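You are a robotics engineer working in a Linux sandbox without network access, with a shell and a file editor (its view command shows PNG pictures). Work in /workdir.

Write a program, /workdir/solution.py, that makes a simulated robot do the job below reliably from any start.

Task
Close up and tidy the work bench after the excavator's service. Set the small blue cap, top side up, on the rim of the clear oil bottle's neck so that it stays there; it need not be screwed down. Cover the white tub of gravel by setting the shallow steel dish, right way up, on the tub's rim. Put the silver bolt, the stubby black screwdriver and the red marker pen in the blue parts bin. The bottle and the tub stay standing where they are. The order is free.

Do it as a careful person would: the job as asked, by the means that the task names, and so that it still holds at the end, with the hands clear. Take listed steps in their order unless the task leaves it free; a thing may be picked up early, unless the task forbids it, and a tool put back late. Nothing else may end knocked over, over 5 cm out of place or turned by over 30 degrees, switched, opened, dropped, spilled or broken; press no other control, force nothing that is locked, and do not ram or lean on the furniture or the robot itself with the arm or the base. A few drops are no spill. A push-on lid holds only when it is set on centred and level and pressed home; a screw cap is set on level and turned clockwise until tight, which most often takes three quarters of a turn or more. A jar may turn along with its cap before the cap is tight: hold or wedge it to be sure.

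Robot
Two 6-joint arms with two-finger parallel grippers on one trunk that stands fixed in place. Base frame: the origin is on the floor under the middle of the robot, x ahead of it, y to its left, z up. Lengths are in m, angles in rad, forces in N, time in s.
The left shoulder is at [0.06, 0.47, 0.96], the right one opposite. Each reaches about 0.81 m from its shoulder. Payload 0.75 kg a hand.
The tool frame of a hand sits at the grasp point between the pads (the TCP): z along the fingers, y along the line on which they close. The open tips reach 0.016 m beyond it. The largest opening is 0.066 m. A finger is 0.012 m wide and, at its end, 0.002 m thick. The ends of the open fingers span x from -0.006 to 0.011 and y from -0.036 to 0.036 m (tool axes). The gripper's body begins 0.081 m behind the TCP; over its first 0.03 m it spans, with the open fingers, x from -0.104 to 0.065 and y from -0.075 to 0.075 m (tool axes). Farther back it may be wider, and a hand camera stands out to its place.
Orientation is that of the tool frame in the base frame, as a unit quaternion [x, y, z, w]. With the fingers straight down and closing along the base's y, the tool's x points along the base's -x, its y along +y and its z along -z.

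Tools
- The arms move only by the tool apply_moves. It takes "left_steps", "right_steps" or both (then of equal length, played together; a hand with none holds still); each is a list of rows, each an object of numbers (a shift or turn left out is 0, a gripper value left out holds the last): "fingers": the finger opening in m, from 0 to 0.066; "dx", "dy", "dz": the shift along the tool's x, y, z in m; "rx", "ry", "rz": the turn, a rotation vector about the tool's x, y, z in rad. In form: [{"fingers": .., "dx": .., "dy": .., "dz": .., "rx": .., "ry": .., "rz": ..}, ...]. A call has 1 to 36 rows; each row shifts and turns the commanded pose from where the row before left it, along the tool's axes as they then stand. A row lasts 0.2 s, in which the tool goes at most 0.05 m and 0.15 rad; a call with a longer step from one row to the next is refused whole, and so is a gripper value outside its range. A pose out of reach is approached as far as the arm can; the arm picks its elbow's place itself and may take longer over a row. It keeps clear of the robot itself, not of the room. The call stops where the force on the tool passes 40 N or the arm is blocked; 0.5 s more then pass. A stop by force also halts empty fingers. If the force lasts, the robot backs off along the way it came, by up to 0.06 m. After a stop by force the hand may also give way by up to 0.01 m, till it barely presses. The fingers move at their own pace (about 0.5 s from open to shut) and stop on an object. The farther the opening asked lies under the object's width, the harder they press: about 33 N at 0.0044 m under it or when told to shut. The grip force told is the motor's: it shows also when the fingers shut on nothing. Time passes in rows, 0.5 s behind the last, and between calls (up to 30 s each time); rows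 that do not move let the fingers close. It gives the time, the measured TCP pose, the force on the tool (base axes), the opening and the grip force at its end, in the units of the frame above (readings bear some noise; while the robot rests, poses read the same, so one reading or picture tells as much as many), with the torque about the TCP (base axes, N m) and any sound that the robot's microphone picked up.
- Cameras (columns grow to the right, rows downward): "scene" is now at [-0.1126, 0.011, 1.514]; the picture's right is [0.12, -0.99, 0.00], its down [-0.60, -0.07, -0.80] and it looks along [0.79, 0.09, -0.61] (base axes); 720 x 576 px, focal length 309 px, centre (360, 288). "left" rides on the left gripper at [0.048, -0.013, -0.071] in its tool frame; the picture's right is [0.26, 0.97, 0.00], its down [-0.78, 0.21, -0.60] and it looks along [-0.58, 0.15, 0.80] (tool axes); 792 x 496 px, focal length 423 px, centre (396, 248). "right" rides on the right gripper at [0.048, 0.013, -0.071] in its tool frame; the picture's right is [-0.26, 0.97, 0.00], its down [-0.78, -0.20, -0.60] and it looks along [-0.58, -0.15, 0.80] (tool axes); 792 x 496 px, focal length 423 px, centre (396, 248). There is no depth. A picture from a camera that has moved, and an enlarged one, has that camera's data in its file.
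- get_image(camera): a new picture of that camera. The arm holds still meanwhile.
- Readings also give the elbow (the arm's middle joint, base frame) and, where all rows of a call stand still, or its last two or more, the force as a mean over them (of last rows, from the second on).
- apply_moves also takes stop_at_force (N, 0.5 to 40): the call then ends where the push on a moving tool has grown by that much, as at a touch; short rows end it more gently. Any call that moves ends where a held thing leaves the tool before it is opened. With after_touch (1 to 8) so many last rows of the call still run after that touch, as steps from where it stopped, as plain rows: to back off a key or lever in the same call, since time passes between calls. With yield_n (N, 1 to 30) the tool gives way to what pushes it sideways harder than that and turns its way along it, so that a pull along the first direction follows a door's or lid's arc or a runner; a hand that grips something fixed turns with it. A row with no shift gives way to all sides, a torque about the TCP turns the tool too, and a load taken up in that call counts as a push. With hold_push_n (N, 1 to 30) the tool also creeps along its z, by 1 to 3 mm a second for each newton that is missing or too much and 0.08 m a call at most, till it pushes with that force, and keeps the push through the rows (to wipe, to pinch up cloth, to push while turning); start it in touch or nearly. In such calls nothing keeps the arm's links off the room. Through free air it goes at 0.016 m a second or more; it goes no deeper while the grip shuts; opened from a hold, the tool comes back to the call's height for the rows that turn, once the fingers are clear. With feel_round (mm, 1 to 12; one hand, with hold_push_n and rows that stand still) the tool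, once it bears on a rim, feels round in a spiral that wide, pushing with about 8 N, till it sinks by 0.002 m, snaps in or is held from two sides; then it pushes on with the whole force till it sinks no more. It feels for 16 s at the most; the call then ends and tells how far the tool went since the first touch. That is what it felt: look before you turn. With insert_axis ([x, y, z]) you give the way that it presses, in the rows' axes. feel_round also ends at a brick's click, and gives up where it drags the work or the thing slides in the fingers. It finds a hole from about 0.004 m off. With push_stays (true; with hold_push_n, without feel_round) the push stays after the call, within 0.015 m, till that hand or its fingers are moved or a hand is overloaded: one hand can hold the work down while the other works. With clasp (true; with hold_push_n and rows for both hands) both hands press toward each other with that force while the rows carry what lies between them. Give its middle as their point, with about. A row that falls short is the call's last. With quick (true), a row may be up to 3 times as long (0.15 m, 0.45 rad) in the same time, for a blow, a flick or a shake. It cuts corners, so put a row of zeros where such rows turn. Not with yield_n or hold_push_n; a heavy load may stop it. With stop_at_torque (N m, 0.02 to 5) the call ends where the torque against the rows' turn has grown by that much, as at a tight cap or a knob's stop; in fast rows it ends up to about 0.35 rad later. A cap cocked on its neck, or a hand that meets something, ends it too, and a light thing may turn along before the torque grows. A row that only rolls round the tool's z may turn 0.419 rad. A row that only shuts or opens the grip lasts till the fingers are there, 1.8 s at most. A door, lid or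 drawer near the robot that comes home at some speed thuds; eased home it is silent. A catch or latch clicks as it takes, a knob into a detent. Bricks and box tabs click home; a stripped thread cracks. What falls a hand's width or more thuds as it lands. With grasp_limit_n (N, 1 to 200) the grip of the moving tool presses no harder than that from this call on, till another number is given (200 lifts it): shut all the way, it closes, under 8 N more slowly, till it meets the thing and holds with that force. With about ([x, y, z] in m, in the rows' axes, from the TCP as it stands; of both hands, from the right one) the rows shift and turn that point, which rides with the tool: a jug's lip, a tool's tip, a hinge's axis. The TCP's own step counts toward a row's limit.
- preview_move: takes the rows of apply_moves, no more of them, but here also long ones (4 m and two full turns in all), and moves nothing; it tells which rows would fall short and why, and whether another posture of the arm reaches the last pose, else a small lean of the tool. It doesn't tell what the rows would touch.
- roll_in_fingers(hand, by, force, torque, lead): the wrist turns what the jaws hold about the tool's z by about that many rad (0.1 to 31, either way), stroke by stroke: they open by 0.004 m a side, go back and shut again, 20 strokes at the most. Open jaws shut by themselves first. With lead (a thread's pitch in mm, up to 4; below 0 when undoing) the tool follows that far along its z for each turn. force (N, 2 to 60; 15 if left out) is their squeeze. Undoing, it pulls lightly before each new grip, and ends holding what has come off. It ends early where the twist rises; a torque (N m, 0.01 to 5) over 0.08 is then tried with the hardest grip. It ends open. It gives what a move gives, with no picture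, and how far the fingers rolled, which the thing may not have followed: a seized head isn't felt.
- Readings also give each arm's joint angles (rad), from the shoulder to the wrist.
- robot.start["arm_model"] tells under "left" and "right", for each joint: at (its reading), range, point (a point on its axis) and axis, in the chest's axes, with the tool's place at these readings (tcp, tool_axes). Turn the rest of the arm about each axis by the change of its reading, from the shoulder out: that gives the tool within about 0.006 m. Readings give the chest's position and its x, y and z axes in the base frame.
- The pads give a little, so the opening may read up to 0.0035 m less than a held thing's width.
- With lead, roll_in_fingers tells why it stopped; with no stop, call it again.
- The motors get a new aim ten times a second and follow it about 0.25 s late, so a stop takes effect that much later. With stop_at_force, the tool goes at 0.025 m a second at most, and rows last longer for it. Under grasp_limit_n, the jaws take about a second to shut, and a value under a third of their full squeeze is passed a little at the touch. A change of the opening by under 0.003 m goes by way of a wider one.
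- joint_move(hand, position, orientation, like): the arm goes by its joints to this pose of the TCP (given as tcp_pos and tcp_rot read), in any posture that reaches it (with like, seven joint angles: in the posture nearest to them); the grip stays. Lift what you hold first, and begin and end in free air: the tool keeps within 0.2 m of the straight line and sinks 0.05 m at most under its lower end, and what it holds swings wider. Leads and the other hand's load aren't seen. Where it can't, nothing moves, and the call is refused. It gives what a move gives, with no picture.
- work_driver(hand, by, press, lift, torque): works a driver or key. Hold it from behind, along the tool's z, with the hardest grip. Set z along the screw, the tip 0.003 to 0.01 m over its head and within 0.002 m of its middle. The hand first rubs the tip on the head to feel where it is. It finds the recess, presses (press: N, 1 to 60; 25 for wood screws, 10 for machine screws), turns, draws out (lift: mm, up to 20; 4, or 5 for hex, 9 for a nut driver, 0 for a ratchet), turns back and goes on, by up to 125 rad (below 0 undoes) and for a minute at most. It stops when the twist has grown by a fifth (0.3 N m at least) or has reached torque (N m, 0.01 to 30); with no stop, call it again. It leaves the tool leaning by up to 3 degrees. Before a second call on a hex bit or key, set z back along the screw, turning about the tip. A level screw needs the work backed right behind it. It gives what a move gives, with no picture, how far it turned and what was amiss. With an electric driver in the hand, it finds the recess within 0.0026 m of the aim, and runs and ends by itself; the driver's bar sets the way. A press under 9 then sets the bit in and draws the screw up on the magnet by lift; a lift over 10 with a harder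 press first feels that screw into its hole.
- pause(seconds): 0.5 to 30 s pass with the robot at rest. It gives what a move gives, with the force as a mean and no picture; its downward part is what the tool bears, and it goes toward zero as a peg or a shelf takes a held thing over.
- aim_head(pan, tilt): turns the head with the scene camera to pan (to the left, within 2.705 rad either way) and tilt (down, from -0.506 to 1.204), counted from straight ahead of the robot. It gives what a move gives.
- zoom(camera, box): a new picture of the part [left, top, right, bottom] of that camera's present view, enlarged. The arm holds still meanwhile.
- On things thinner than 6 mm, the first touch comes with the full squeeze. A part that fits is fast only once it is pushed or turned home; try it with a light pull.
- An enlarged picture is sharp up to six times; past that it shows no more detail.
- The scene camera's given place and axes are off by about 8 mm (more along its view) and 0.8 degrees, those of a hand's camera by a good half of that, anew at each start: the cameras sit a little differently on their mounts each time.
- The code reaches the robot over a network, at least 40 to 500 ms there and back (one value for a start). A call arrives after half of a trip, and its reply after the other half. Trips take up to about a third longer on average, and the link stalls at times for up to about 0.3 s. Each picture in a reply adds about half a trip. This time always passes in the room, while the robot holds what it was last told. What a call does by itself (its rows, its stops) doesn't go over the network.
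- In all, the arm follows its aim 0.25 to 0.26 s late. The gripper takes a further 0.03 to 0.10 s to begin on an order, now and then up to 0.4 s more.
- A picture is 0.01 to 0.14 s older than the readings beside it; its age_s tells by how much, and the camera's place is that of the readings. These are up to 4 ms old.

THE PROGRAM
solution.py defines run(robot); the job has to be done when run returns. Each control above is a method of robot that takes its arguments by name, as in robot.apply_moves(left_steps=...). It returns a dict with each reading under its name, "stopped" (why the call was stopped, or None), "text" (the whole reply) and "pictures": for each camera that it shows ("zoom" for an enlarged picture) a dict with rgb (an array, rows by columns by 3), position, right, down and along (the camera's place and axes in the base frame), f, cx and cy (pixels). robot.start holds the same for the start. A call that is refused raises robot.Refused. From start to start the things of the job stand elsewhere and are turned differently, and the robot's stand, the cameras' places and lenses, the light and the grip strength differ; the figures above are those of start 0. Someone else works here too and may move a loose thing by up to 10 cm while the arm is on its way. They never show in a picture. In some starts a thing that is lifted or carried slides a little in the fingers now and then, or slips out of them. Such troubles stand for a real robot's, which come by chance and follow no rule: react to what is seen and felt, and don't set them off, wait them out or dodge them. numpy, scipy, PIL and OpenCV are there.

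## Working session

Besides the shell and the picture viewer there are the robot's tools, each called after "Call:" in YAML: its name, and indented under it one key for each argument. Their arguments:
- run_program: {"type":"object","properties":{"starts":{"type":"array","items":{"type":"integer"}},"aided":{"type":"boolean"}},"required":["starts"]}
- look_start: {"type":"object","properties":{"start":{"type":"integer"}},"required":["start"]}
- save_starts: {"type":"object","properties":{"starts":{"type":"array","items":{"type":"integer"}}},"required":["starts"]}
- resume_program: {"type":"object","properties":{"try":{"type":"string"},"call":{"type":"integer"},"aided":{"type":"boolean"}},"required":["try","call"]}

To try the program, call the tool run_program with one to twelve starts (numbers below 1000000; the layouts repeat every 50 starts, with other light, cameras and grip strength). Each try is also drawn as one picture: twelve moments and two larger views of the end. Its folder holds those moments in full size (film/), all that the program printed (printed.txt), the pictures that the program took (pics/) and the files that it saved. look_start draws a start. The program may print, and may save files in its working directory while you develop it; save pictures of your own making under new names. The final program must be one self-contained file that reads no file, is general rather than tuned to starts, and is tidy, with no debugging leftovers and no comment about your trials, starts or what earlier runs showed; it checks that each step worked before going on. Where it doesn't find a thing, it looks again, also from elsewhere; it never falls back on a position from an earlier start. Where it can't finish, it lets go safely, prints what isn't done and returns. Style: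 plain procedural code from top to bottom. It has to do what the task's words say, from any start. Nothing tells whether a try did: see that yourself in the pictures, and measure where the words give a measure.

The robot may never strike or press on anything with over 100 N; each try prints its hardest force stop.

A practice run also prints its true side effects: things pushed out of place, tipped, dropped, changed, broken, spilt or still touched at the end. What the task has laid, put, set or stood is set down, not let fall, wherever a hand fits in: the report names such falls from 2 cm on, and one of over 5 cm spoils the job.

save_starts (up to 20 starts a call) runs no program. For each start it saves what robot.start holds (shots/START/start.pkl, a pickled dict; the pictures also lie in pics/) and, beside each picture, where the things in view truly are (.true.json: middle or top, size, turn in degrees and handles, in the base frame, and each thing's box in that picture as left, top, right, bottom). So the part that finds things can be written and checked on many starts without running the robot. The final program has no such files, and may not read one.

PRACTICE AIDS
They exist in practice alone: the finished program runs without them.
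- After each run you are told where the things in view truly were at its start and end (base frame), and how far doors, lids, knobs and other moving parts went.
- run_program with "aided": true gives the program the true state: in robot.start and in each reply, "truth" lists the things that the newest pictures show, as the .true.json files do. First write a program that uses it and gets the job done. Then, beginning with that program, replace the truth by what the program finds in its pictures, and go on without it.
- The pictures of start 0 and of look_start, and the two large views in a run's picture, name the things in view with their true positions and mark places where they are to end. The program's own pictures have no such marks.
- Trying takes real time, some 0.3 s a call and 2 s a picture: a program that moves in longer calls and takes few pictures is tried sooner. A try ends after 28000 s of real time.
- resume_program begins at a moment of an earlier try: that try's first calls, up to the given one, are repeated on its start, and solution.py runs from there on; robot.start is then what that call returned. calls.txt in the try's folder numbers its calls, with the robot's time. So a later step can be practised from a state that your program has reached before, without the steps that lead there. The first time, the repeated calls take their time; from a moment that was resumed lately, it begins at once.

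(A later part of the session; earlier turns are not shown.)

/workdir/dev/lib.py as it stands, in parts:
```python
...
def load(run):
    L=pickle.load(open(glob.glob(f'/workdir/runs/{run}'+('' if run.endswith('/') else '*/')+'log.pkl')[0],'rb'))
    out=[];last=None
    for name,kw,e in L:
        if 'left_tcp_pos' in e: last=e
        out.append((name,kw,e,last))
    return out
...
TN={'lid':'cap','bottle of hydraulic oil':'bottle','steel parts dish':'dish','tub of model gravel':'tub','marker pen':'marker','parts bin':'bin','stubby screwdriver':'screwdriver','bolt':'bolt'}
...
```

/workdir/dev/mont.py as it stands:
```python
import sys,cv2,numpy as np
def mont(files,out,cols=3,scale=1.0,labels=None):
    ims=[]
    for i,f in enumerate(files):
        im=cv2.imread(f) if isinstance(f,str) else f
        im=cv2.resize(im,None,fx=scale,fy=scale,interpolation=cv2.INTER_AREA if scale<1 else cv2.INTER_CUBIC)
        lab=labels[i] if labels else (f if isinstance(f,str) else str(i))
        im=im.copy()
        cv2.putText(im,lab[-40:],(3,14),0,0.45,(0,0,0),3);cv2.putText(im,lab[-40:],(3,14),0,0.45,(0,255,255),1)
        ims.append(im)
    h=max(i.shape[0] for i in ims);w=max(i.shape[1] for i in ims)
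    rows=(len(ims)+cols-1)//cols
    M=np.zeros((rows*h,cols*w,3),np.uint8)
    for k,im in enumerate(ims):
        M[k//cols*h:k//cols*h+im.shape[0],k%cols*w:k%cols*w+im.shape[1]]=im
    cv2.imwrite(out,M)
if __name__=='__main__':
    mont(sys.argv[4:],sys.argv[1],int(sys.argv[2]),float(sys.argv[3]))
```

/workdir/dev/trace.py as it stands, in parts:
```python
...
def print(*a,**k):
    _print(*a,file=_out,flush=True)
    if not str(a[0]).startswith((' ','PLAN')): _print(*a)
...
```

```bash
cd /workdir && ls runs/030_start152 runs/030_start152/pics | head -80; head -c 7000 runs/030_start152/trace.txt; cat dev/lib.py /tmp/t.py dev/pics.py
```

```text
runs/030_start152:
cal.pkl
calls.txt
film
film.png
log.pkl
pics
printed.txt
solution.py
states.pkl
trace.txt

runs/030_start152/pics:
000_left.json
000_left.png
000_right.json
000_right.png
000_scene.json
000_scene.png
004_zoom.json
004_zoom.png
006_zoom.json
006_zoom.png
007_zoom.json
007_zoom.png
008_zoom.json
008_zoom.png
009_zoom.json
009_zoom.png
010_zoom.json
010_zoom.png
011_zoom.json
011_zoom.png
012_zoom.json
012_zoom.png
015_left.json
015_left.png
017_left.json
017_left.png
020_left.json
020_left.png
023_left.json
023_left.png
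026_left.json
026_left.png
031_right.json
031_right.png
033_right.json
033_right.png
036_right.json
036_right.png
039_right.json
039_right.png
042_right.json
042_right.png
044_zoom.json
044_zoom.png
046_zoom.json
046_zoom.png
047_zoom.json
047_zoom.png
048_zoom.json
048_zoom.png
049_zoom.json
049_zoom.png
050_zoom.json
050_zoom.png
051_zoom.json
051_zoom.png
052_zoom.json
052_zoom.png
057_left.json
057_left.png
061_zoom.json
061_zoom.png
062_zoom.json
062_zoom.png
063_zoom.json
063_zoom.png
064_zoom.json
    42 find bin 1 None err [0.2 4.  0.5] yaw -1 tilt 0/0 0.79/1.00/0.7* | 0.71/1.00/0.8* | 0.54/1.00/0.7
    42 find tub 1 None err [-0.7  1.8 -0.5] yaw 0 tilt 0/0 0.80/1.00/1.0* | 0.32/1.00/0.8 | 0.31/1.00/0.3
    42 find bottle 1 None err [-0.8  1.4  0. ] yaw 0 tilt 0/0 0.78/1.00/0.8* | 0.77/1.00/0.8* | 0.54/1.00/0.8
    42 find dish 1 None err [-0.6  2.6  0. ] yaw 0 tilt 0/0 0.67/1.00/0.6* | 0.67/1.00/0.6* | 0.30/1.00/0.2
    42 find marker 1 None err [-0.7  3.2  0. ] yaw -1 tilt 0/0 0.87/1.00/0.9* | 0.59/1.00/0.9 | 0.56/1.00/0.9
    42 find screwdriver 1 None err [-3.9  2.5 -0.9] yaw -1 tilt 5/0 0.86/1.00/1.0* | 0.43/1.00/0.4 | 0.42/1.00/0.5
    42 find bolt 1 None err [-3.5  2.6 -2.5] yaw 3 tilt 0/0 0.80/1.00/1.0* | 0.67/1.00/1.0* | 0.59/1.00/1.0*
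    42 find cap 1 None err [-0.3  1.   0. ] yaw 0 tilt 0/0 0.80/0.79/0.9* | 0.26/1.00/0.0 | 0.26/1.00/0.1
    42 survey [] missing [] cpu 29 MB 495 t 70.5
PLAN 42 marker left bin 23.5 [ 0.48  0.27 -0.01 -0.21  0.02 -0.01  0.    1.67 -0.18 -0.54  0.    0.  ] T[marker 0.381 0.328 0.909 yaw -110 tilt 0 @42]
PLAN 42 marker left bin 23.5 [ 0.48  0.27 -0.01 -0.21  0.02 -0.01  0.    1.67 -0.18 -0.54  0.    0.  ] T[marker 0.381 0.328 0.909 yaw -110 tilt 0 @42]
    46 expect marker left sc 0.06 sh 0.90 GONE err [-30.1  94.1   0. ] yaw -12 tilt 0/0
Starting over: the marker is not where it was.
    47 let go T[marker 0.417 0.237 0.909 yaw -106 tilt 0 @47] T[bin 0.670 0.180 0.962 yaw -5 tilt 0 @47]
    56 find marker 1 None err [-0.1  2.7  0. ] yaw 1 tilt 0/0 0.88/1.00/1.0* | 0.59/1.00/0.9 | 0.56/1.00/0.9
    56 survey [] missing [] cpu 48 MB 495 t 123.9
PLAN 56 marker left bin 24.3 [ 0.5   0.28 -0.01 -0.16  0.02 -0.01  0.    1.67 -0.19 -0.55  0.    0.  ] T[marker 0.417 0.237 0.909 yaw -106 tilt 0 @56]
PLAN 56 screwdriver left bin 19.2 [ 0.08 -0.03  0.65  0.54 -0.02 -0.03 -0.01 -1.58 -0.14  0.1   0.01  0.  ] T[screwdriver 0.423 0.043 0.916 yaw 178 tilt 0 @56]
PLAN 56 screwdriver left bin 19.2 [ 0.08 -0.03  0.65  0.54 -0.02 -0.03 -0.01 -1.58 -0.14  0.1   0.01  0.  ] T[screwdriver 0.423 0.043 0.916 yaw 178 tilt 0 @56]
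    60 expect screwdriver left sc 0.78 sh 1.00 there err [-2.9  3.6 -1.7] yaw -2 tilt 7/0
    61 aim [-0.2 -0.4] above 26.4
    64 lower left 0.6 T[screwdriver 0.423 0.043 0.916 yaw 178 tilt 0 @64] 
    64 aim [0.7 0.3] above 8.6
    65 expect screwdriver left sc 0.76 sh 0.94 there err [-3.1  4.2 -0.9] yaw -3 tilt 5/0
    68 lower left -3.2 T[screwdriver 0.423 0.043 0.916 yaw 178 tilt 0 @68] 
    70 held screwdriver err [-2.8  4.4 -1.9] yaw -2 tilt 7/0 gap 0.0344
    70 placing [-0.021 -0.01  -1.576 -0.084  0.095  0.01 ] fall 11
    73 held screwdriver err [-3.   4.8 -1.9] yaw -2 tilt 16/9 gap 0.0344
    74 expect bin None sc 0.82 sh 0.78 there err [-0.2  3.7  0.5] yaw -0 tilt 0/0
    74 aim [ 1.6 -1.1] above 136.1
    76 expect bin None sc 0.80 sh 0.60 there err [0.1 3.4 0.5] yaw -1 tilt 0/0
    77 aim [0.3 0.1] above 54.6
   !! call 79 stopped in row 3 (left hand): the force on the tool passed its limit at 40 N (the readings are from after the stop); the commanded pose is now the measured one []
   !! call 81 stopped in row 3 (left hand): the force on the tool passed its limit at 40 N (the readings are from after the stop); the commanded pose is now the measured one []
Trying again: something holds the left arm up.
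    93 survey [] missing ['screwdriver'] cpu 82 MB 495 t 214.2
    93 held screwdriver err [ 0.4  1.8 -2.2] yaw -2 tilt 36/44 gap 0.0344
    93 placing [ 0.006 -0.005 -1.591 -0.163  0.162  0.011] fall 12
    95 held screwdriver err [-2.   4.4 -1.8] yaw -2 tilt 20/13 gap 0.0344
    96 expect bin None sc 0.83 sh 0.68 there err [0.4 3.1 0.5] yaw -0 tilt 0/0
    97 aim [0.8 0.8] above 141.5
    99 miss 12
   100 expect bin None sc 0.78 sh 0.45 there err [-0.3  2.9  0.5] yaw 0 tilt 0/0
   100 aim [1.7 0.2] above 62.0
   !! call 102 stopped in row 3 (left hand): the force on the tool passed its limit at 40 N (the readings are from after the stop); the commanded pose is now the measured one []
   !! call 104 stopped in row 4 (left hand): the force on the tool passed its limit at 41 N (the readings are from after the stop); the commanded pose is now the measured one []
Trying again: something holds the left arm up.
   116 survey [] missing ['screwdriver'] cpu 86 MB 495 t 253.0
   116 held screwdriver err [-0.1  1.9 -1.6] yaw -3 tilt 36/43 gap 0.0344
   116 placing [-0.007 -0.003 -1.614 -0.204  0.2    0.006] fall 8
   118 held screwdriver err [-2.4  4.3 -1.4] yaw -3 tilt 23/17 gap 0.0344
   119 expect bin None sc 0.83 sh 0.68 there err [-0.4  3.6  0.5] yaw -0 tilt 0/0
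   119 aim [ 0.2 -1.2] above 140.5
   !! call 122 stopped in row 3 (left hand): the force on the tool passed its limit at 40 N (the readings are from after the stop); the commanded pose is now the measured one []
   123 miss 19
   124 expect bin None sc 0.75 sh 0.45 there err [-0.1  2.9 -0.5] yaw -0 tilt 0/0
   126 aim [-0.4 -1.8] above 68.1
   !! call 127 stopped in row 4 (left hand): the force on the tool passed its limit at 40 N (the readings are from after the stop); the commanded pose is now the measured one []
   !! call 129 stopped in row 4 (left hand): the force on the tool passed its limit at 46 N (the readings are from after the stop); the commanded pose is now the measured one []
Trying again: something holds the left arm up.
   144 survey [] missing ['screwdriver'] cpu 90 MB 495 t 300.1
   144 held screwdriver err [ 0.2  2.1 -2.4] yaw -3 tilt 37/44 gap 0.0344
   144 placing [ 0.481  0.4   -1.469  0.     0.     0.   ] fall 0
   146 held screwdriver err [-1.9  2.1 -1.6] yaw -1 tilt 7/12 gap 0.0344
   146 aim [ 1.1 -1. ] above 50.0
   151 lower left -0.0 T[screwdriver 0.487 0.396 0.926 yaw -83 tilt 8 @151] T[bin 0.687 0.171 0.962 yaw -4 tilt 0 @151]
   152 aim [0.8 0.1] above 8.2
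   157 lower left 1.9 T[screwdriver 0.484 0.397 0.919 yaw -83 tilt 6 @157] T[bin 0.687 0.171 0.962 yaw -4 tilt 0 @157]
   159 let go T[screwdriver 0.485 0.396 0.916 yaw -83 tilt 0 @159] T[bin 0.687 0.171 0.962 yaw -4 tilt 0 @159]
   169 survey [] missing [] cpu 93 MB 495 t 334.5
PLAN 169 screwdriver left bin 18.8 [ 0.38 -0.89  0.51 -0.46 -0.02 -0.03  0.   -1.65 -0.22  0.32  0.    0.  ] T[screwdriver 0.485 0.396 0.916 yaw -83 tilt 0 @169]
PLAN 169 screwdriver left bin 18.8 [ 0.38 -0.89  0.51 -0.46 -0.02 -0.03  0.   -1.65 -0.22  0.32  0.    0.  ] T[screwdriver 0.485 0.396 0.916 yaw -83 tilt 0 @169]
   172 expect screwdriver left sc 0.81 sh 1.00 there err [-2.2  1.6 -1.4] yaw -1 tilt 6/0
   174 expect screwdriver left sc 0.82 sh 1.00 there err [-2.3  1.8 -2.2] yaw -1 tilt 9/0
   175 aim [ 0.4 -0. ] above 42.2
   179 lower left 0.1 T[screwdriver 0.485 0.396 0.916 yaw -83 tilt 0 @179] 
   180 aim [0.1 0.2] above 4.1
   181 expect screwdriver left sc 0.73 sh 0.93 there err [-2.3  2.1 -1.6] yaw -1 tilt 7/0
   184 lower left -0.8 T[screwdriver 0.485 0.396 0.916 yaw -83 tilt 0 @184] 
   186 held screwdriver err [-0.9  1.5 -2.9] yaw 0 tilt 8/2 gap 0.0338
   186 placing [-0.035import sys,pickle,glob,json,os,re
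sys.path.insert(0,'/workdir/dev')
from mont import mont
src=''.join(open(f).read() for f in sorted(glob.glob('/workdir/parts/p*.py')))
exec(compile(src,'parts','exec'),globals())
np.set_printoptions(suppress=True,linewidth=200,precision=4)
def load(run):
    L=pickle.load(open(glob.glob(f'/workdir/runs/{run}'+('' if run.endswith('/') else '*/')+'log.pkl')[0],'rb'))
    out=[];last=None
    for name,kw,e in L:
        if 'left_tcp_pos' in e: last=e
        out.append((name,kw,e,last))
    return out
def rgb(p): return p['rgb'] if p['rgb'].ndim==3 else cv2.imdecode(p['rgb'],1)
class Replay:
    def __init__(s,entries): s.e=list(entries)
    start=None
    def _next(s,**kw):
        e=s.e.pop(0)[2]
        return dict(e,pictures={c:dict(p,rgb=rgb(p)) for c,p in e['pictures'].items()})
    zoom=get_image=_next
def start_of(L):
    e=L[0][2]
    if e['pictures'].get('left') is None: e['pictures']=load('007')[0][2]['pictures']
    for p in e['pictures'].values(): p['rgb']=rgb(p)
    return e
def shot_at(S,L,k):
    S.robot=Replay([L[k]]); S.robot.start=start_of(L); S.reply=L[k][3]
    return hand_shot(S,L[k][1]['camera'])
def scene_at(S,L,k):
    S.robot=Replay(L[k:k+8]); return scene_shot(S)
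def bgr(a): return np.ascontiguousarray(np.clip(a,0,255).astype('u1')[...,::-1])
TN={'lid':'cap','bottle of hydraulic oil':'bottle','steel parts dish':'dish','tub of model gravel':'tub','marker pen':'marker','parts bin':'bin','stubby screwdriver':'screwdriver','bolt':'bolt'}
def truth_things(ts):
    return {TN[t['name']]:standing(*t['centre'][:2],np.radians(t['yaw']-(90 if t['name']=='parts bin' else 0)),t['foot_top_z'][0]) for t in ts if t['name'] in TN}
def layout(n):
    ts=[]
    for f in glob.glob(f'/workdir/shots/{n}/pics/*.true.json'): ts+=json.load(open(f))['things']
    return truth_things(ts)
def plot_layout(things,extra=None,sc=600):
    im=np.full((int(.65*sc),int(1.3*sc),3),255,'u1')
    px=lambda p:np.int32(np.c_[(0.68-p[:,1])*sc,(0.88-p[:,0])*sc])
    for h in HANDS:
        for r in (0.5,0.587,0.7): cv2.polylines(im,[px(heading(np.linspace(-1.6,1.6,60))*r+SHOULDER[h])],False,(220,220,220))
    for n,T in things.items():
        X,Y=np.meshgrid(np.arange(im.shape[1]),np.arange(im.shape[0]))
        P=np.stack([0.88-Y/sc,0.68-X/sc,0*X+T[2,3]+0.001],-1)
        im[np.min([beside(pr,T,P[...,:2]) for pr in PRISMS[n]],0)<=0.0005]=dict(bin=(200,0,0),marker=(0,0,255),screwdriver=(0,0,0),bolt=(0,150,0),cap=(255,100,0),dish=(150,150,150),tub=(200,220,200),bottle=(0,160,255))[n]
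        if n=='bin': cv2.polylines(im,[px(carry(T,np.array([[.113,-.07,0],[.113,.07,0]])))],False,(255,200,100),5)
    return im
def dataset(run):
    """S with scene, and list of (k, tag, shot, truth things)"""
    d=glob.glob(f'/workdir/runs/{run}'+('' if run.endswith('/') else '*/')+'log.pkl')[0][:-8]; L=load(run)
    S=SimpleNamespace(calibration=pickle.load(open(d+('/cal2.pkl' if run=='007' else '/cal.pkl'),'rb')),ties=[],fingertips=[],things={})
    k0=[i for i,e in enumerate(L) if e[0]=='zoom'][0]
    S.scene=scene_at(S,L,k0); out=[]; T={}
    for k,e in enumerate(L):
        T.update(truth_things(e[2].get('truth') or []))
        if k==k0+7: out.append((k,'scene',S.scene,dict(T)))
        if e[0]=='get_image': out.append((k,e[1].get('tag') or 'cal',shot_at(S,L,k),dict(T)))
    return S,out
RUNS=['009_start%d/'%n for n in range(4,16)]
def crop(S,shot,pts,size=200,pad=1.3):
    px=project(true_camera(S,shot),pts); c=(px.min(0)+px.max(0))/2; r=max(np.ptp(px,axis=0).max()*pad/2,20); s=size/2/r
    M=np.array([[s,0,size/2-c[0]*s],[0,s,size/2-c[1]*s]])
    return cv2.warpAffine(bgr(shot.rgb),M,(size,size),flags=cv2.INTER_CUBIC),M
def overlay(S,shot,name,pose,size=300,pad=1.4,pts=None,view=None):
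    pts=carry(pose,surface_points(name) if pts is None else pts)
    im,M=crop(S,shot,pts,size,pad); cam=true_camera(S,shot); view=view or sight(S,shot)
    points,normals,offsets,prof=edge_profiles(view,name,pose,2*STEP[name])
    px=project(cam,carry(pose,points))@M[:,:2].T+M[:,2]
    for p,v in zip(px,prof[len(offsets)//2]):
        cv2.circle(im,tuple(np.int32(np.clip(p,-1e4,1e4)*8)),9,(255,0,255) if np.isnan(v) else (0,int(255*min(1,2*v)),int(255*min(1,2-2*v))),-1,cv2.LINE_AA,3)
    return im
def yaw_of(T): return np.arctan2(T[1,0],T[0,0])
def perr(name,P,T):
    a=(yaw_of(P)-yaw_of(T)+np.pi)%(2*np.pi)-np.pi if name in RODS+('bin',) else 0
    return np.r_[1000*(P-T)[:2,3],np.degrees(a)]
exec(open('/workdir/dev/lib.py').read())
L=load('029_start134/')
for k in range(66,78):
    n,kw,e,last=L[k]
    tr={t['name']:t for t in e.get('truth') or []}
    print(k,n,e.get('time'),e.get('left_tcp_pos'),[(x[:6],tr[x]['centre'],tr[x]['yaw'],tr[x]['tilt']) for x in('parts bin','marker pen') if x in tr],[l for l in e['text'].split('\n') if 'heard' in l])
exec(open('/workdir/dev/lib.py').read())
L=load(sys.argv[1]); ks=[int(k) for k in sys.argv[2].split(',')]; sc=float(sys.argv[3]) if len(sys.argv)>3 else 0.6
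mont([bgr(rgb(list(L[k][2]['pictures'].values())[0])) for k in ks],'/workdir/view/m.png',int(sys.argv[4]) if len(sys.argv)>4 else 3,sc,[f"{k} {L[k][1].get('tag')}" for k in ks])
```

```bash
cd /workdir && cat > dev/tr.py <<'E'
exec(open('/workdir/dev/lib.py').read())
run,hand,a,b=sys.argv[1],sys.argv[2],int(sys.argv[3]),int(sys.argv[4]); names=sys.argv[5].split(',')
L=load(run)
for k in range(a,b+1):
    n,kw,e,last=L[k]
    tr={TN.get(t['name'],t['name']):t for t in e.get('truth') or []}
    print(k,n,e.get('time'),e.get(hand+'_tcp_pos'),e.get(hand+'_ft_force'),[(x[:6],tr[x]['centre'],tr[x]['yaw'],tr[x]['tilt']) for x in names if x in tr],[l for l in e['text'].split('\n') if 'heard' in l], 'STOP' if e.get('stopped') else '')
E
python3 dev/tr.py 030_start152/ left 72 84 bin,screwdriver; python3 dev/tr.py 030_start152/ left 96 106 bin,screwdriver; ls runs/030_start152/pics | grep -E "^0(7[0-9]|8[0-4])"; sed -n 70,86p runs/030_start152/calls.txt | cut -c1-200
```

```text
72 apply_moves 189.5 [0.6602, 0.2137, 1.1283] [-21.5, 10.3, -8.0] [('bin', [0.67, 0.18, 0.962], -5.0, 0), ('screwd', [0.645, 0.207, 1.129], 177.0, 14)] [] 
73 apply_moves 191.3 [0.6743, 0.2095, 1.062] [-0.6, -0.2, 4.8] [('bin', [0.67, 0.18, 0.962], -5.0, 0), ('screwd', [0.659, 0.202, 1.064], 177.0, 9)] [] 
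74 zoom None None None [('bin', [0.67, 0.18, 0.962], -5.0, 0), ('screwd', [0.659, 0.202, 1.064], 177.0, 9)] [] 
75 apply_moves 194.2 [0.6824, 0.2073, 0.9837] [-21.8, 11.5, 6.2] [('bin', [0.67, 0.18, 0.962], -5.0, 0), ('screwd', [0.667, 0.2, 0.988], 177.0, 4)] [] 
76 zoom None None None [('bin', [0.67, 0.18, 0.962], -5.0, 0), ('screwd', [0.667, 0.2, 0.988], 177.0, 4)] [] 
77 apply_moves 196.3 [0.6795, 0.2073, 0.9806] [-3.4, 2.1, 10.1] [('bin', [0.67, 0.18, 0.962], -5.0, 0), ('screwd', [0.664, 0.2, 0.985], 177.0, 3)] [] 
78 apply_moves 197.7 [0.6803, 0.2065, 0.9741] [-14.7, 9.4, 20.7] [('bin', [0.674, 0.179, 0.962], -5.0, 0), ('screwd', [0.665, 0.199, 0.978], 177.0, 3)] [] 
79 apply_moves 199.2 [0.6818, 0.206, 0.975] [-5.9, 2.8, -1.4] [('bin', [0.675, 0.179, 0.962], -5.0, 0), ('screwd', [0.667, 0.198, 0.979], 178.0, 3)] [] STOP
80 apply_moves 201.1 [0.6823, 0.2057, 0.9747] [9.9, -7.4, 27.3] [('bin', [0.675, 0.179, 0.962], -5.0, 0), ('screwd', [0.667, 0.198, 0.979], 177.0, 3)] [] 
81 apply_moves 202.7 [0.682, 0.2055, 0.9752] [-8.4, 5.3, -2.1] [('bin', [0.675, 0.179, 0.962], -5.0, 0), ('screwd', [0.667, 0.198, 0.979], 177.0, 3)] [] STOP
82 apply_moves 204.3 [0.6814, 0.2057, 0.9985] [26.1, -14.8, 1.3] [('bin', [0.675, 0.179, 0.962], -5.0, 0), ('screwd', [0.666, 0.198, 1.002], 177.0, 4)] [] 
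83 apply_moves 206.6 [0.6688, 0.2134, 1.1014] [14.4, -9.2, -1.3] [('bin', [0.675, 0.179, 0.962], -5.0, 0), ('screwd', [0.653, 0.206, 1.103], 177.0, 12)] [] 
84 apply_moves 212.9 [0.3036, 0.4654, 1.1869] [11.6, -1.3, 9.4] [('bin', [0.675, 0.179, 0.962], -5.0, 0), ('screwd', [0.312, 0.468, 1.198], 3.0, 44)] [] 
96 zoom None None None [('bin', [0.675, 0.179, 0.962], -5.0, 0), ('screwd', [0.662, 0.174, 1.068], 177.0, 13)] [] 
97 apply_moves 231.4 [0.6795, 0.1839, 1.0673] [3.7, -4.1, 6.2] [('bin', [0.675, 0.179, 0.962], -5.0, 0), ('screwd', [0.663, 0.176, 1.07], 177.0, 14)] [] 
98 apply_moves 233.7 [0.6865, 0.1794, 0.9895] [-8.6, 2.6, 7.4] [('bin', [0.676, 0.179, 0.962], -5.0, 0), ('screwd', [0.671, 0.171, 0.993], 176.0, 11)] [] 
99 apply_moves 235.1 [0.6868, 0.1792, 0.9879] [6.2, -4.1, 17.7] [('bin', [0.676, 0.179, 0.962], -5.0, 0), ('screwd', [0.671, 0.171, 0.992], 177.0, 11)] [] 
100 zoom None None None [('bin', [0.676, 0.179, 0.962], -5.0, 0), ('screwd', [0.671, 0.171, 0.992], 177.0, 10)] [] 
101 apply_moves 237.3 [0.6872, 0.1792, 0.9859] [-18.9, 11.6, 29.0] [('bin', [0.678, 0.177, 0.962], -5.0, 0), ('screwd', [0.671, 0.171, 0.99], 178.0, 9)] [] 
102 apply_moves 238.6 [0.6874, 0.1787, 0.986] [-9.0, 4.4, -2.5] [('bin', [0.68, 0.176, 0.962], -5.0, 0), ('screwd', [0.672, 0.17, 0.989], 178.0, 9)] [] STOP
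103 apply_moves 240.4 [0.6901, 0.1775, 0.9862] [-19.8, 13.5, 17.3] [('bin', [0.682, 0.175, 0.962], -5.0, 0), ('screwd', [0.674, 0.169, 0.99], 178.0, 10)] [] 
104 apply_moves 241.9 [0.6914, 0.1765, 0.9867] [2.2, -1.8, 0.5] [('bin', [0.683, 0.174, 0.962], -5.0, 0), ('screwd', [0.676, 0.168, 0.99], 178.0, 10)] [] STOP
105 apply_moves 243.6 [0.6899, 0.1779, 1.0095] [20.9, -13.0, -1.9] [('bin', [0.683, 0.174, 0.962], -5.0, 0), ('screwd', [0.674, 0.169, 1.012], 178.0, 11)] [] 
106 apply_moves 245.5 [0.6808, 0.1834, 1.088] [13.0, -8.0, -2.2] [('bin', [0.683, 0.174, 0.962], -5.0, 0), ('screwd', [0.665, 0.175, 1.089], 179.0, 16)] [] 
074_left.json
074_left.png
080_left.json
080_left.png
70 182.0 s apply_moves
71 187.0 s apply_moves
72 189.5 s apply_moves
73 191.3 s apply_moves
74 191.7 s zoom
75 194.2 s apply_moves
76 194.8 s zoom
77 196.3 s apply_moves
78 197.7 s apply_moves
79 199.2 s apply_moves
80 201.1 s apply_moves
81 202.7 s apply_moves
82 204.3 s apply_moves
83 206.6 s apply_moves
84 212.9 s apply_moves
85 214.2 s apply_moves
86 214.5 s zoom
```

View /workdir/runs/030_start152/film.png

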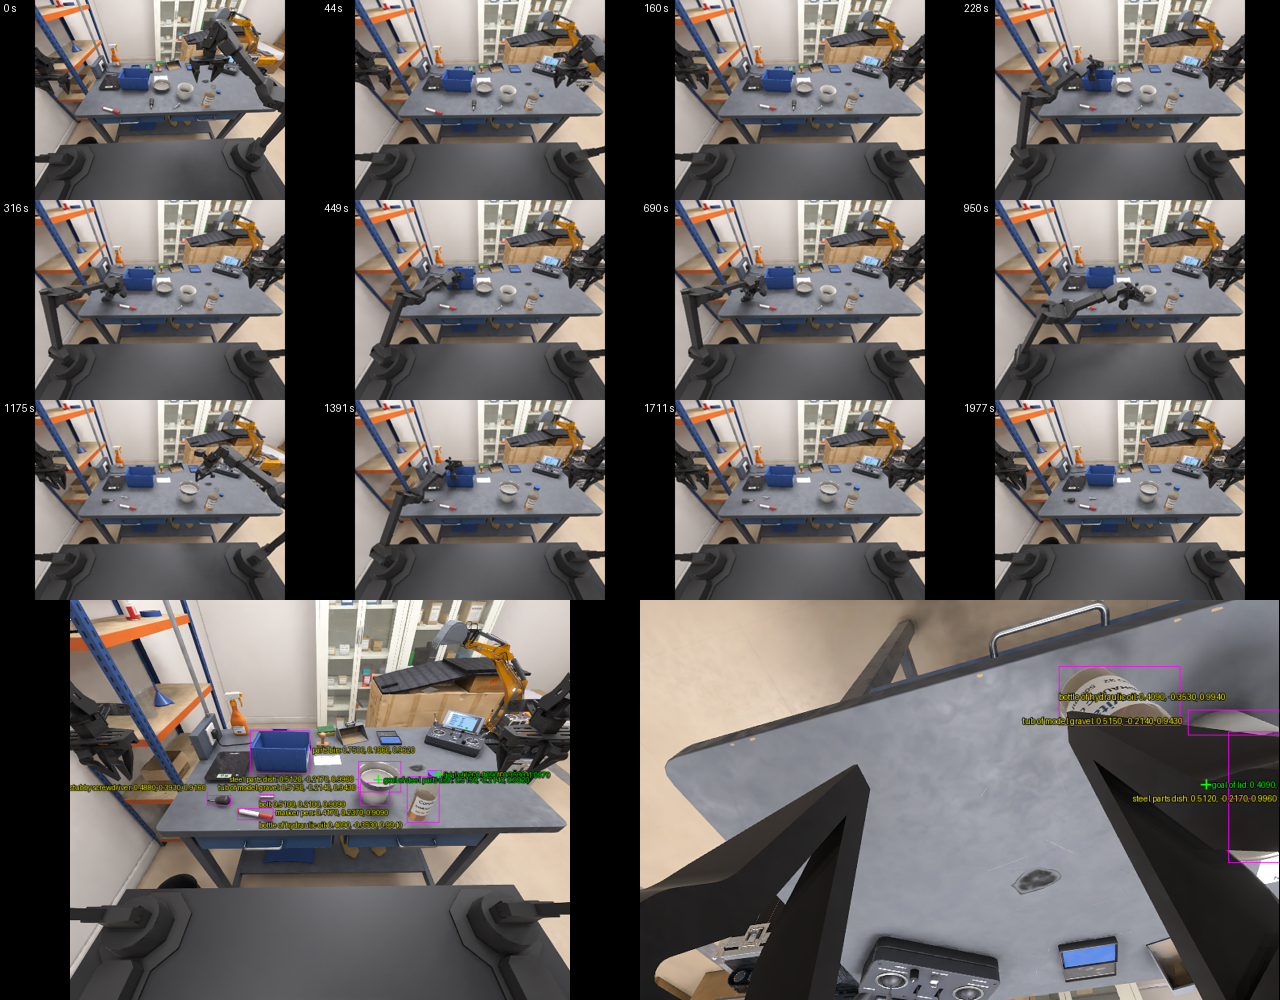

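```bash
cd /workdir && cat parts/p3_shape.py && grep -n "FINGER\b\|KNUCKLE\|def finger_points\|^PAD\|^MOUNT" -A3 parts/p2_cam.py | head -70; cat dev/trace.py | head -120; cat /tmp/w.py
```

```text
# ---------------------------------------------------------------- the things and their shapes
# A thing's pose has its origin under its middle, z up and x along its length.

GOALS = {"marker": "bin", "screwdriver": "bin", "bolt": "bin", "dish": "tub", "cap": "bottle"}
RODS = ("marker", "screwdriver", "bolt")
AXIS_HEIGHT = {"marker": 0.009, "screwdriver": 0.0165, "bolt": 0.0065}
# Turned shapes as rings: place along the axis and radius.
RINGS = {
    "cap": [(0, 0.017), (0.016, 0.017)],
    "bottle": [(0, 0.034), (0.125, 0.034), (0.165, 0.018), (0.188, 0.015)],
    "neck": [(-0.017, 0.017), (0, 0.015)],
    "dish": [(0, 0.06), (0.02, 0.067), (0.042, 0.075)],
    "tub": [(0, 0.05), (0.085, 0.058)],
    "marker": [(x, 0.009) for x in np.linspace(-0.0675, 0.0675, 8)],
    "screwdriver": [(-0.0475, 0.012), (-0.035, 0.0165), (-0.015, 0.0165), (0.005, 0.013),
                    (0.025, 0.003), (0.0475, 0.003)],
    "bolt": [(-0.029, 0.009), (-0.022, 0.009), (-0.005, 0.005), (0.012, 0.005), (0.029, 0.005)]}
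BIN_HALF, BIN_INSIDE, BIN_HEIGHT, BIN_LIP = np.array([0.1175, 0.075]), np.array([0.106, 0.069]), 0.125, 0.068
# How high a thing's foot rests in each goal, and by how much the dish and the cap sink past their rims.
SEAT_Z = {"bench": BENCH_Z, "bin": BENCH_Z + 0.004, "tub": BENCH_Z + 0.075, "bottle": BENCH_Z + 0.179}
SINK = 0.009
# What the arms keep clear of, as prisms: x, y, half length, half width, rounding and height.
PRISMS = {
    "cap": [(0, 0, 0, 0, 0.017, 0.016)],
    "bottle": [(0, 0, 0, 0, 0.04, 0.15), (0, 0, 0, 0, 0.026, 0.19)],
    "dish": [(0, 0, 0, 0, 0.075, 0.042)],
    "tub": [(0, 0, 0, 0, 0.06, 0.086)],
    "marker": [(0, 0, 0.059, 0, 0.009, 0.018)],
    "screwdriver": [(-0.021, 0, 0.01, 0, 0.0165, 0.033), (0.025, 0, 0.02, 0, 0.003, 0.02)],
    "bolt": [(0, 0, 0.021, 0, 0.008, 0.016)],
    "bin": [(0, 0.073, 0.1175, 0.002, 0, BIN_HEIGHT), (0, -0.073, 0.1175, 0.002, 0, BIN_HEIGHT),
            (-0.112, 0, 0.0055, 0.075, 0, BIN_HEIGHT), (0.113, 0, 0.0045, 0.075, 0, BIN_LIP)]}


def standing(x, y, yaw=0.0, z=BENCH_Z):
    x, y, yaw, z = np.broadcast_arrays(x, y, yaw, z)
    return frame(np.stack([x, y, z], -1), turn(2, yaw))


def yaw_of(pose):
    return np.arctan2(pose[1, 0], pose[0, 0])


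def ring(name, count, place, radius, squareness=0.0, rise=0.0):
    """Points on a circle round a thing's axis."""
    angles = np.linspace(0, 2 * np.pi, count, endpoint=False)
    points = heading(angles) * radius * (1 + squareness * np.sin(2 * angles[:, None]) ** 2) + [0, 0, place]
    return points[:, [2, 0, 1]] + [0, 0, AXIS_HEIGHT[name] + rise] if name in RODS else points


def surface_points(name):
    if name == "bin":
        return np.stack(grid(BIN_HALF[0] * np.array([-1, 1]), BIN_HALF[1] * np.array([-1, 1]), [0, BIN_HEIGHT]), -1)
    return np.concatenate([ring(name, 8 if name in RODS else 24, *size) for size in RINGS[name]])


def beside(prism, pose, points):
    """Level distance of points from the side of a thing's prism."""
    local = (points - pose[:2, 3]) @ turn(2, yaw_of(pose))[:2, :2]
    return length(excess(np.abs(local - prism[:2]) - prism[2:4])) - prism[4]


def random_tries(low, high, count):
    return np.random.default_rng(0).uniform(low, high, (count, len(low)))


def batched(cost, tries):
    """The costs of many tries, a few at a time to spare memory; infinite for those that are impossible."""
    costs = [cost(batch) for batch in np.array_split(tries, len(tries) // 400 + 1) if len(batch)]
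    return np.nan_to_num(np.concatenate([[], *costs]), nan=np.inf, posinf=np.inf)


def search(cost, tries, low, high, chains=64, rounds=5, stride=0.12):
    """The cheapest numbers in a box: the best of some tries, bettered by ever finer random steps."""
    random, span, brood = np.random.default_rng(0), np.subtract(high, low), 6
    if len(tries) == 0:
        return np.array(low, float), np.inf
    costs = batched(cost, tries)
    while chains > 1:
        best = np.argsort(costs)[:chains]
        tries, costs = tries[best], costs[best]
        for _ in range(rounds):
            shape = (len(tries), brood, len(span))
            steps = random.normal(size=shape) * (random.random(shape) < 0.6) * random.uniform(0.1, 1, shape[:2] + (1,))
            fresh = np.clip(tries[:, None] + steps * stride * span, low, high)
            fresh_costs = batched(cost, fresh.reshape(-1, len(span))).reshape(shape[:2])
            pick = np.arange(len(tries)), fresh_costs.argmin(1)
            better = fresh_costs[pick] < costs
            tries[better], costs[better] = fresh[pick][better], fresh_costs[pick][better]
        chains, brood, stride = chains // 2, 2 * brood, 0.65 * stride
    return tries[costs.argmin()], costs.min()


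3:MOUNT = {"left": frame([0.048, -0.0127, -0.071], rotation([-0.5436, -0.4189, 1.2644])),
4-         "right": frame([0.048, 0.0127, -0.071], rotation([-0.4482, -0.5828, 1.7590]))}
5-# The calibration holds shift and turn of the scene camera, then for each arm the offsets
6-# of its joints, shift and turn of its camera, and shift and turn of its foot.
--
11:FINGER = np.array([[-0.0025, 0, 0.016], [0.0085, 0, 0.016], [-0.0025, 0.0012, 0.016], [0.0085, 0.0012, 0.016],
12-                   [-0.021, 0.005, -0.06], [0.025, 0.006, -0.06], [-0.021, 0.032, -0.06], [0.025, 0.032, -0.06]])
13:KNUCKLE = np.array([[x, y, z] for y in (0.006, 0.028)
14-                    for x, z in ((0, -0.037), (0.02, -0.037), (0.026, -0.044), (0.029, -0.052), (0.029, -0.06))])
15-CELL = 0.001
16-MAP_CORNER, MAP_SHAPE = np.array([0.95, 0.85]), (780, 1700)
--
75:def finger_points(points, side, gap):
76-    return (points + np.multiply.outer(gap, [0, 0.5, 0])) * [1, side, 1]
77-
78-
--
91:                   for side in (-1, 1) for part in (FINGER, KNUCKLE)], 0)
92-
93-
94-def fingertip_pixels(S, shots):
TN={'lid':'cap','bottle of hydraulic oil':'bottle','steel parts dish':'dish','tub of model gravel':'tub','marker pen':'marker','parts bin':'bin','stubby screwdriver':'screwdriver','bolt':'bolt'}
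import sys as _sys
_G=SimpleNamespace(robot=None,S=None)
def _t(name):
    t=_G.robot.truth.get([k for k,v in TN.items() if v==name][0]) if name in TN.values() else None
    return t
def _tr(name):
    t=_t(name)
    return '' if not t else 'T[%s %.3f %.3f %.3f yaw %d tilt %d @%d]'%(name,*t['centre'],t['yaw'],t['tilt'],t.get('call',0))
def _err(name,pose):
    t=_t(name)
    if not t: return 'at %s'%pose[:3,3].round(3)
    c=carry(pose,np.array([[0,0,AXIS_HEIGHT.get(name) or size_of(name)[2]/2]]))[0]
    a=(np.degrees(np.arctan2(pose[1,0],pose[0,0]))-t['yaw']+(90 if name=='bin' else 0)+180)%360-180 if name in RODS+('bin',) else 0
    return 'err %s yaw %.0f tilt %.0f/%d'%(((c-t['centre'])*1000).round(1),a,np.degrees(np.arccos(np.clip(pose[2,2],-1,1))),t['tilt'])
_out=open('trace.txt','w'); _print=print
def print(*a,**k):
    _print(*a,file=_out,flush=True)
    if not str(a[0]).startswith((' ','PLAN')): _print(*a)
def _p(*a): print('  %4d'%_G.robot.n,*a)
def _wrap(fn,after=None,before=None):
    f=globals()[fn]
    def g(*a,**k):
        if before: before(*a,**k)
        r=f(*a,**k)
        if after: after(r,*a,**k)
        return r
    globals()[fn]=g
def _caller():
    f=_sys._getframe(2); names=[]
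    while f and len(names)<3:
        if f.f_code.co_name not in('g','<lambda>','look','_caller','<listcomp>'): names.append(f.f_code.co_name)
        f=f.f_back
    return '<'.join(names[:2])
def _tag(r,S,hand):
    _G.robot.log[-1][1]['tag']=_caller(); _G.robot.log[-1][1]['state']=pickle.dumps(dict(things=S.things,calibration=S.calibration,load=S.load))
def _tag2(r,S,name):
    _G.robot.log[-1][1]['tag']='glance '+name; _G.robot.log[-1][1]['seen']=cv2.imencode('.png',r.seen.astype('u1'))[1]
_wrap('glance',_tag2)
def _held(r,S,plan):
    _p('held',plan.name,_err(plan.name,true_tool(S,plan.hand)@np.linalg.inv(plan.hold)),'gap',finger_gap(S,plan.hand))
_wrap('check_load',lambda r,S,plan:plan.name in RODS and _held(r,S,plan))
def _keep(S,*a,**k):
    _G.S=S; _G.robot.states[_G.robot.n]=pickle.dumps({k:v for k,v in vars(S).items() if k not in('robot','map','scene','ties','fingertips','reply')})
_wrap('hand_shot',_tag)
_wrap('expect',lambda r,S,view,name,*a:(view.hand or view.seen.shape[1]<1000 or not r.there or r.score<SEEN_FROM[name]) and _p('expect',name,view.hand,'sc %.2f sh %.2f'%(r.score,r.share),'there' if r.there else 'GONE' if r.gone else 'hidden',_err(name,r.pose)))
_f0=find
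def find(S,views,name,places,good,*a):
    fits=[]
    def g2(fit): fits.append(fit); return good(fit)
    r=_f0(S,views,name,places,g2,*a); fits.sort(key=lambda f:-f.merit)
    _p('find',name,len(views),views[0].hand if views else '',_err(name,S.things[name]) if r else 'NOT FOUND '+_tr(name),' | '.join('%.2f/%.2f/%.1f%s'%(f.score,f.share,f.on_bench,'*'*int(good(f))) for f in fits[:3]))
    return r
_wrap('find_on_rim',lambda r,S,view,name:_p('on rim',name,_err(name,S.things[name]) if name in S.things else 'NOT FOUND',is_done(S,name),_tr(name),_tr(GOALS[name])))
_fp=fit_pose
def fit_pose(view,name,pose,freedom):
    r=_fp(view,name,pose,freedom); _G.fit=r
    if name=='neck': _p('neck sc %.2f sh %.2f'%(r.score,r.share),((r.pose-pose)[:3,3]*1000).round(1))
    return r
_wrap('see_load',lambda r,S,view,plan:_p('load',plan.name,r[1],'sc %.2f sh %.2f'%(_G.fit.score,_G.fit.share),_err(plan.name,r[0]),'gap',finger_gap(S,plan.hand),(np.linalg.inv(plan.hold)[:3,3]*1000).round(1)))
_wrap('lower',lambda r,S,hand,h,*a:_p('lower left %.1f'%(r*1000),_tr(_G.name),_tr(GOALS[_G.name]) if S.load.size else ''))
def _aim(r,S,hand,target,point,*a):
    e=(carry(tool_at(hand,at_height(hand,true_joints(S,hand),target[2,3])),point[None])-carry(target,point[None]))[0,:2]
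    _p('aim',(e*1000).round(1),'above %.1f'%(1000*(true_tool(S,hand)-target)[2,3]))
_wrap('take_aim',_aim)
def _plan(r,S,name):
    _G.name=name; print('PLAN',_G.robot.n,name,r.hand,r.goal,'%.1f'%r.cost,r.numbers.round(2),_tr(name))
_wrap('choose_transfer',_plan)
_wrap('plan_placing',lambda r,S,plan:plan.goal in('bin','bench') and _p('placing',plan.numbers[5:11].round(3),'fall %.0f'%(1000*fall_height(plan.name,plan.goal,plan.target))))
_wrap('let_go',lambda r,S,plan:_p('let go',_tr(plan.name),_tr(GOALS.get(plan.name))))
_wrap('check_grip',None,lambda S,plan:GRIPS[plan.name].width[0]<finger_gap(S,plan.hand)<GRIPS[plan.name].width[1] or _p('gap',finger_gap(S,plan.hand),_tr(plan.name)))
_wrap('move_to',lambda r,S,hand,q,*a:miss(S,hand,q)>0.012 and _p('miss %.0f'%(1000*miss(S,hand,q))))
_wrap('survey',lambda r,S,*a:(_keep(S),_p('survey',[n for n in GOALS if is_done(S,n)],'missing',[n for n in TN.values() if n not in S.things],'cpu %.0f'%time.process_time(),'MB',__import__('resource').getrusage(0).ru_maxrss//1024,'t',S.reply['time'])))
_run=run
def run(robot):
    _G.robot=Logged(robot); _G.robot.states={}
    try: _run(_G.robot)
    finally:
        _G.robot.save(); pickle.dump(_G.robot.states,open('states.pkl','wb'))
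        if _G.S: pickle.dump(_G.S.calibration,open('cal.pkl','wb'))
_wrap('plan_slide',lambda r,S,name:_p('SLIDE plan',r.hand,'%.1f'%r.cost,r.shift.round(3)))
_wrap('make_room',lambda r,S,name,cost:_p('ROOM',name,'%.1f'%cost,r,_tr('bin')))
exec(open('/workdir/dev/lib.py').read())
import time
for run in ('029_start134','029_start138','028_start126','029_start128','028_start118'):
    st=pickle.load(open(f'/workdir/runs/{run}/states.pkl','rb'))
    k=sorted(st)[1 if run.endswith('134') else 0]
    S=SimpleNamespace(**pickle.loads(st[k]))
    for name in RODS:
        plan=plan_transfer(S,'left',name,'bin')
        if plan.cost>45: print(run,name,'blocked'); continue
        T=SimpleNamespace(**vars(S)); T.things=others(S,name); T.load=carry(np.linalg.inv(plan.hold),surface_points(name))
        q0=lifted('left',joints_for('left',S.things[name]@plan.grip),LIFT)
        globals()['true_joints']=lambda S,h:q0
        globals()['finger_gap']=lambda S,h:0.016
        q1=arc('left',plan.target@plan.hold,BIN_HEIGHT+0.015)[0]
        out=[]
        for held in (None,name):
            T.held=held; t=time.time(); a,b=plan_way(T,'left',q1)
            out.append('%s %s %.1fs'%(tool_at('left',a)[:3,3].round(2),tool_at('left',b)[:3,3].round(2),time.time()-t))
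        print(run[-3:],name[:5],tool_at('left',q0)[:3,3].round(2),tool_at('left',q1)[:3,3].round(2),'|',' | '.join(out))
```

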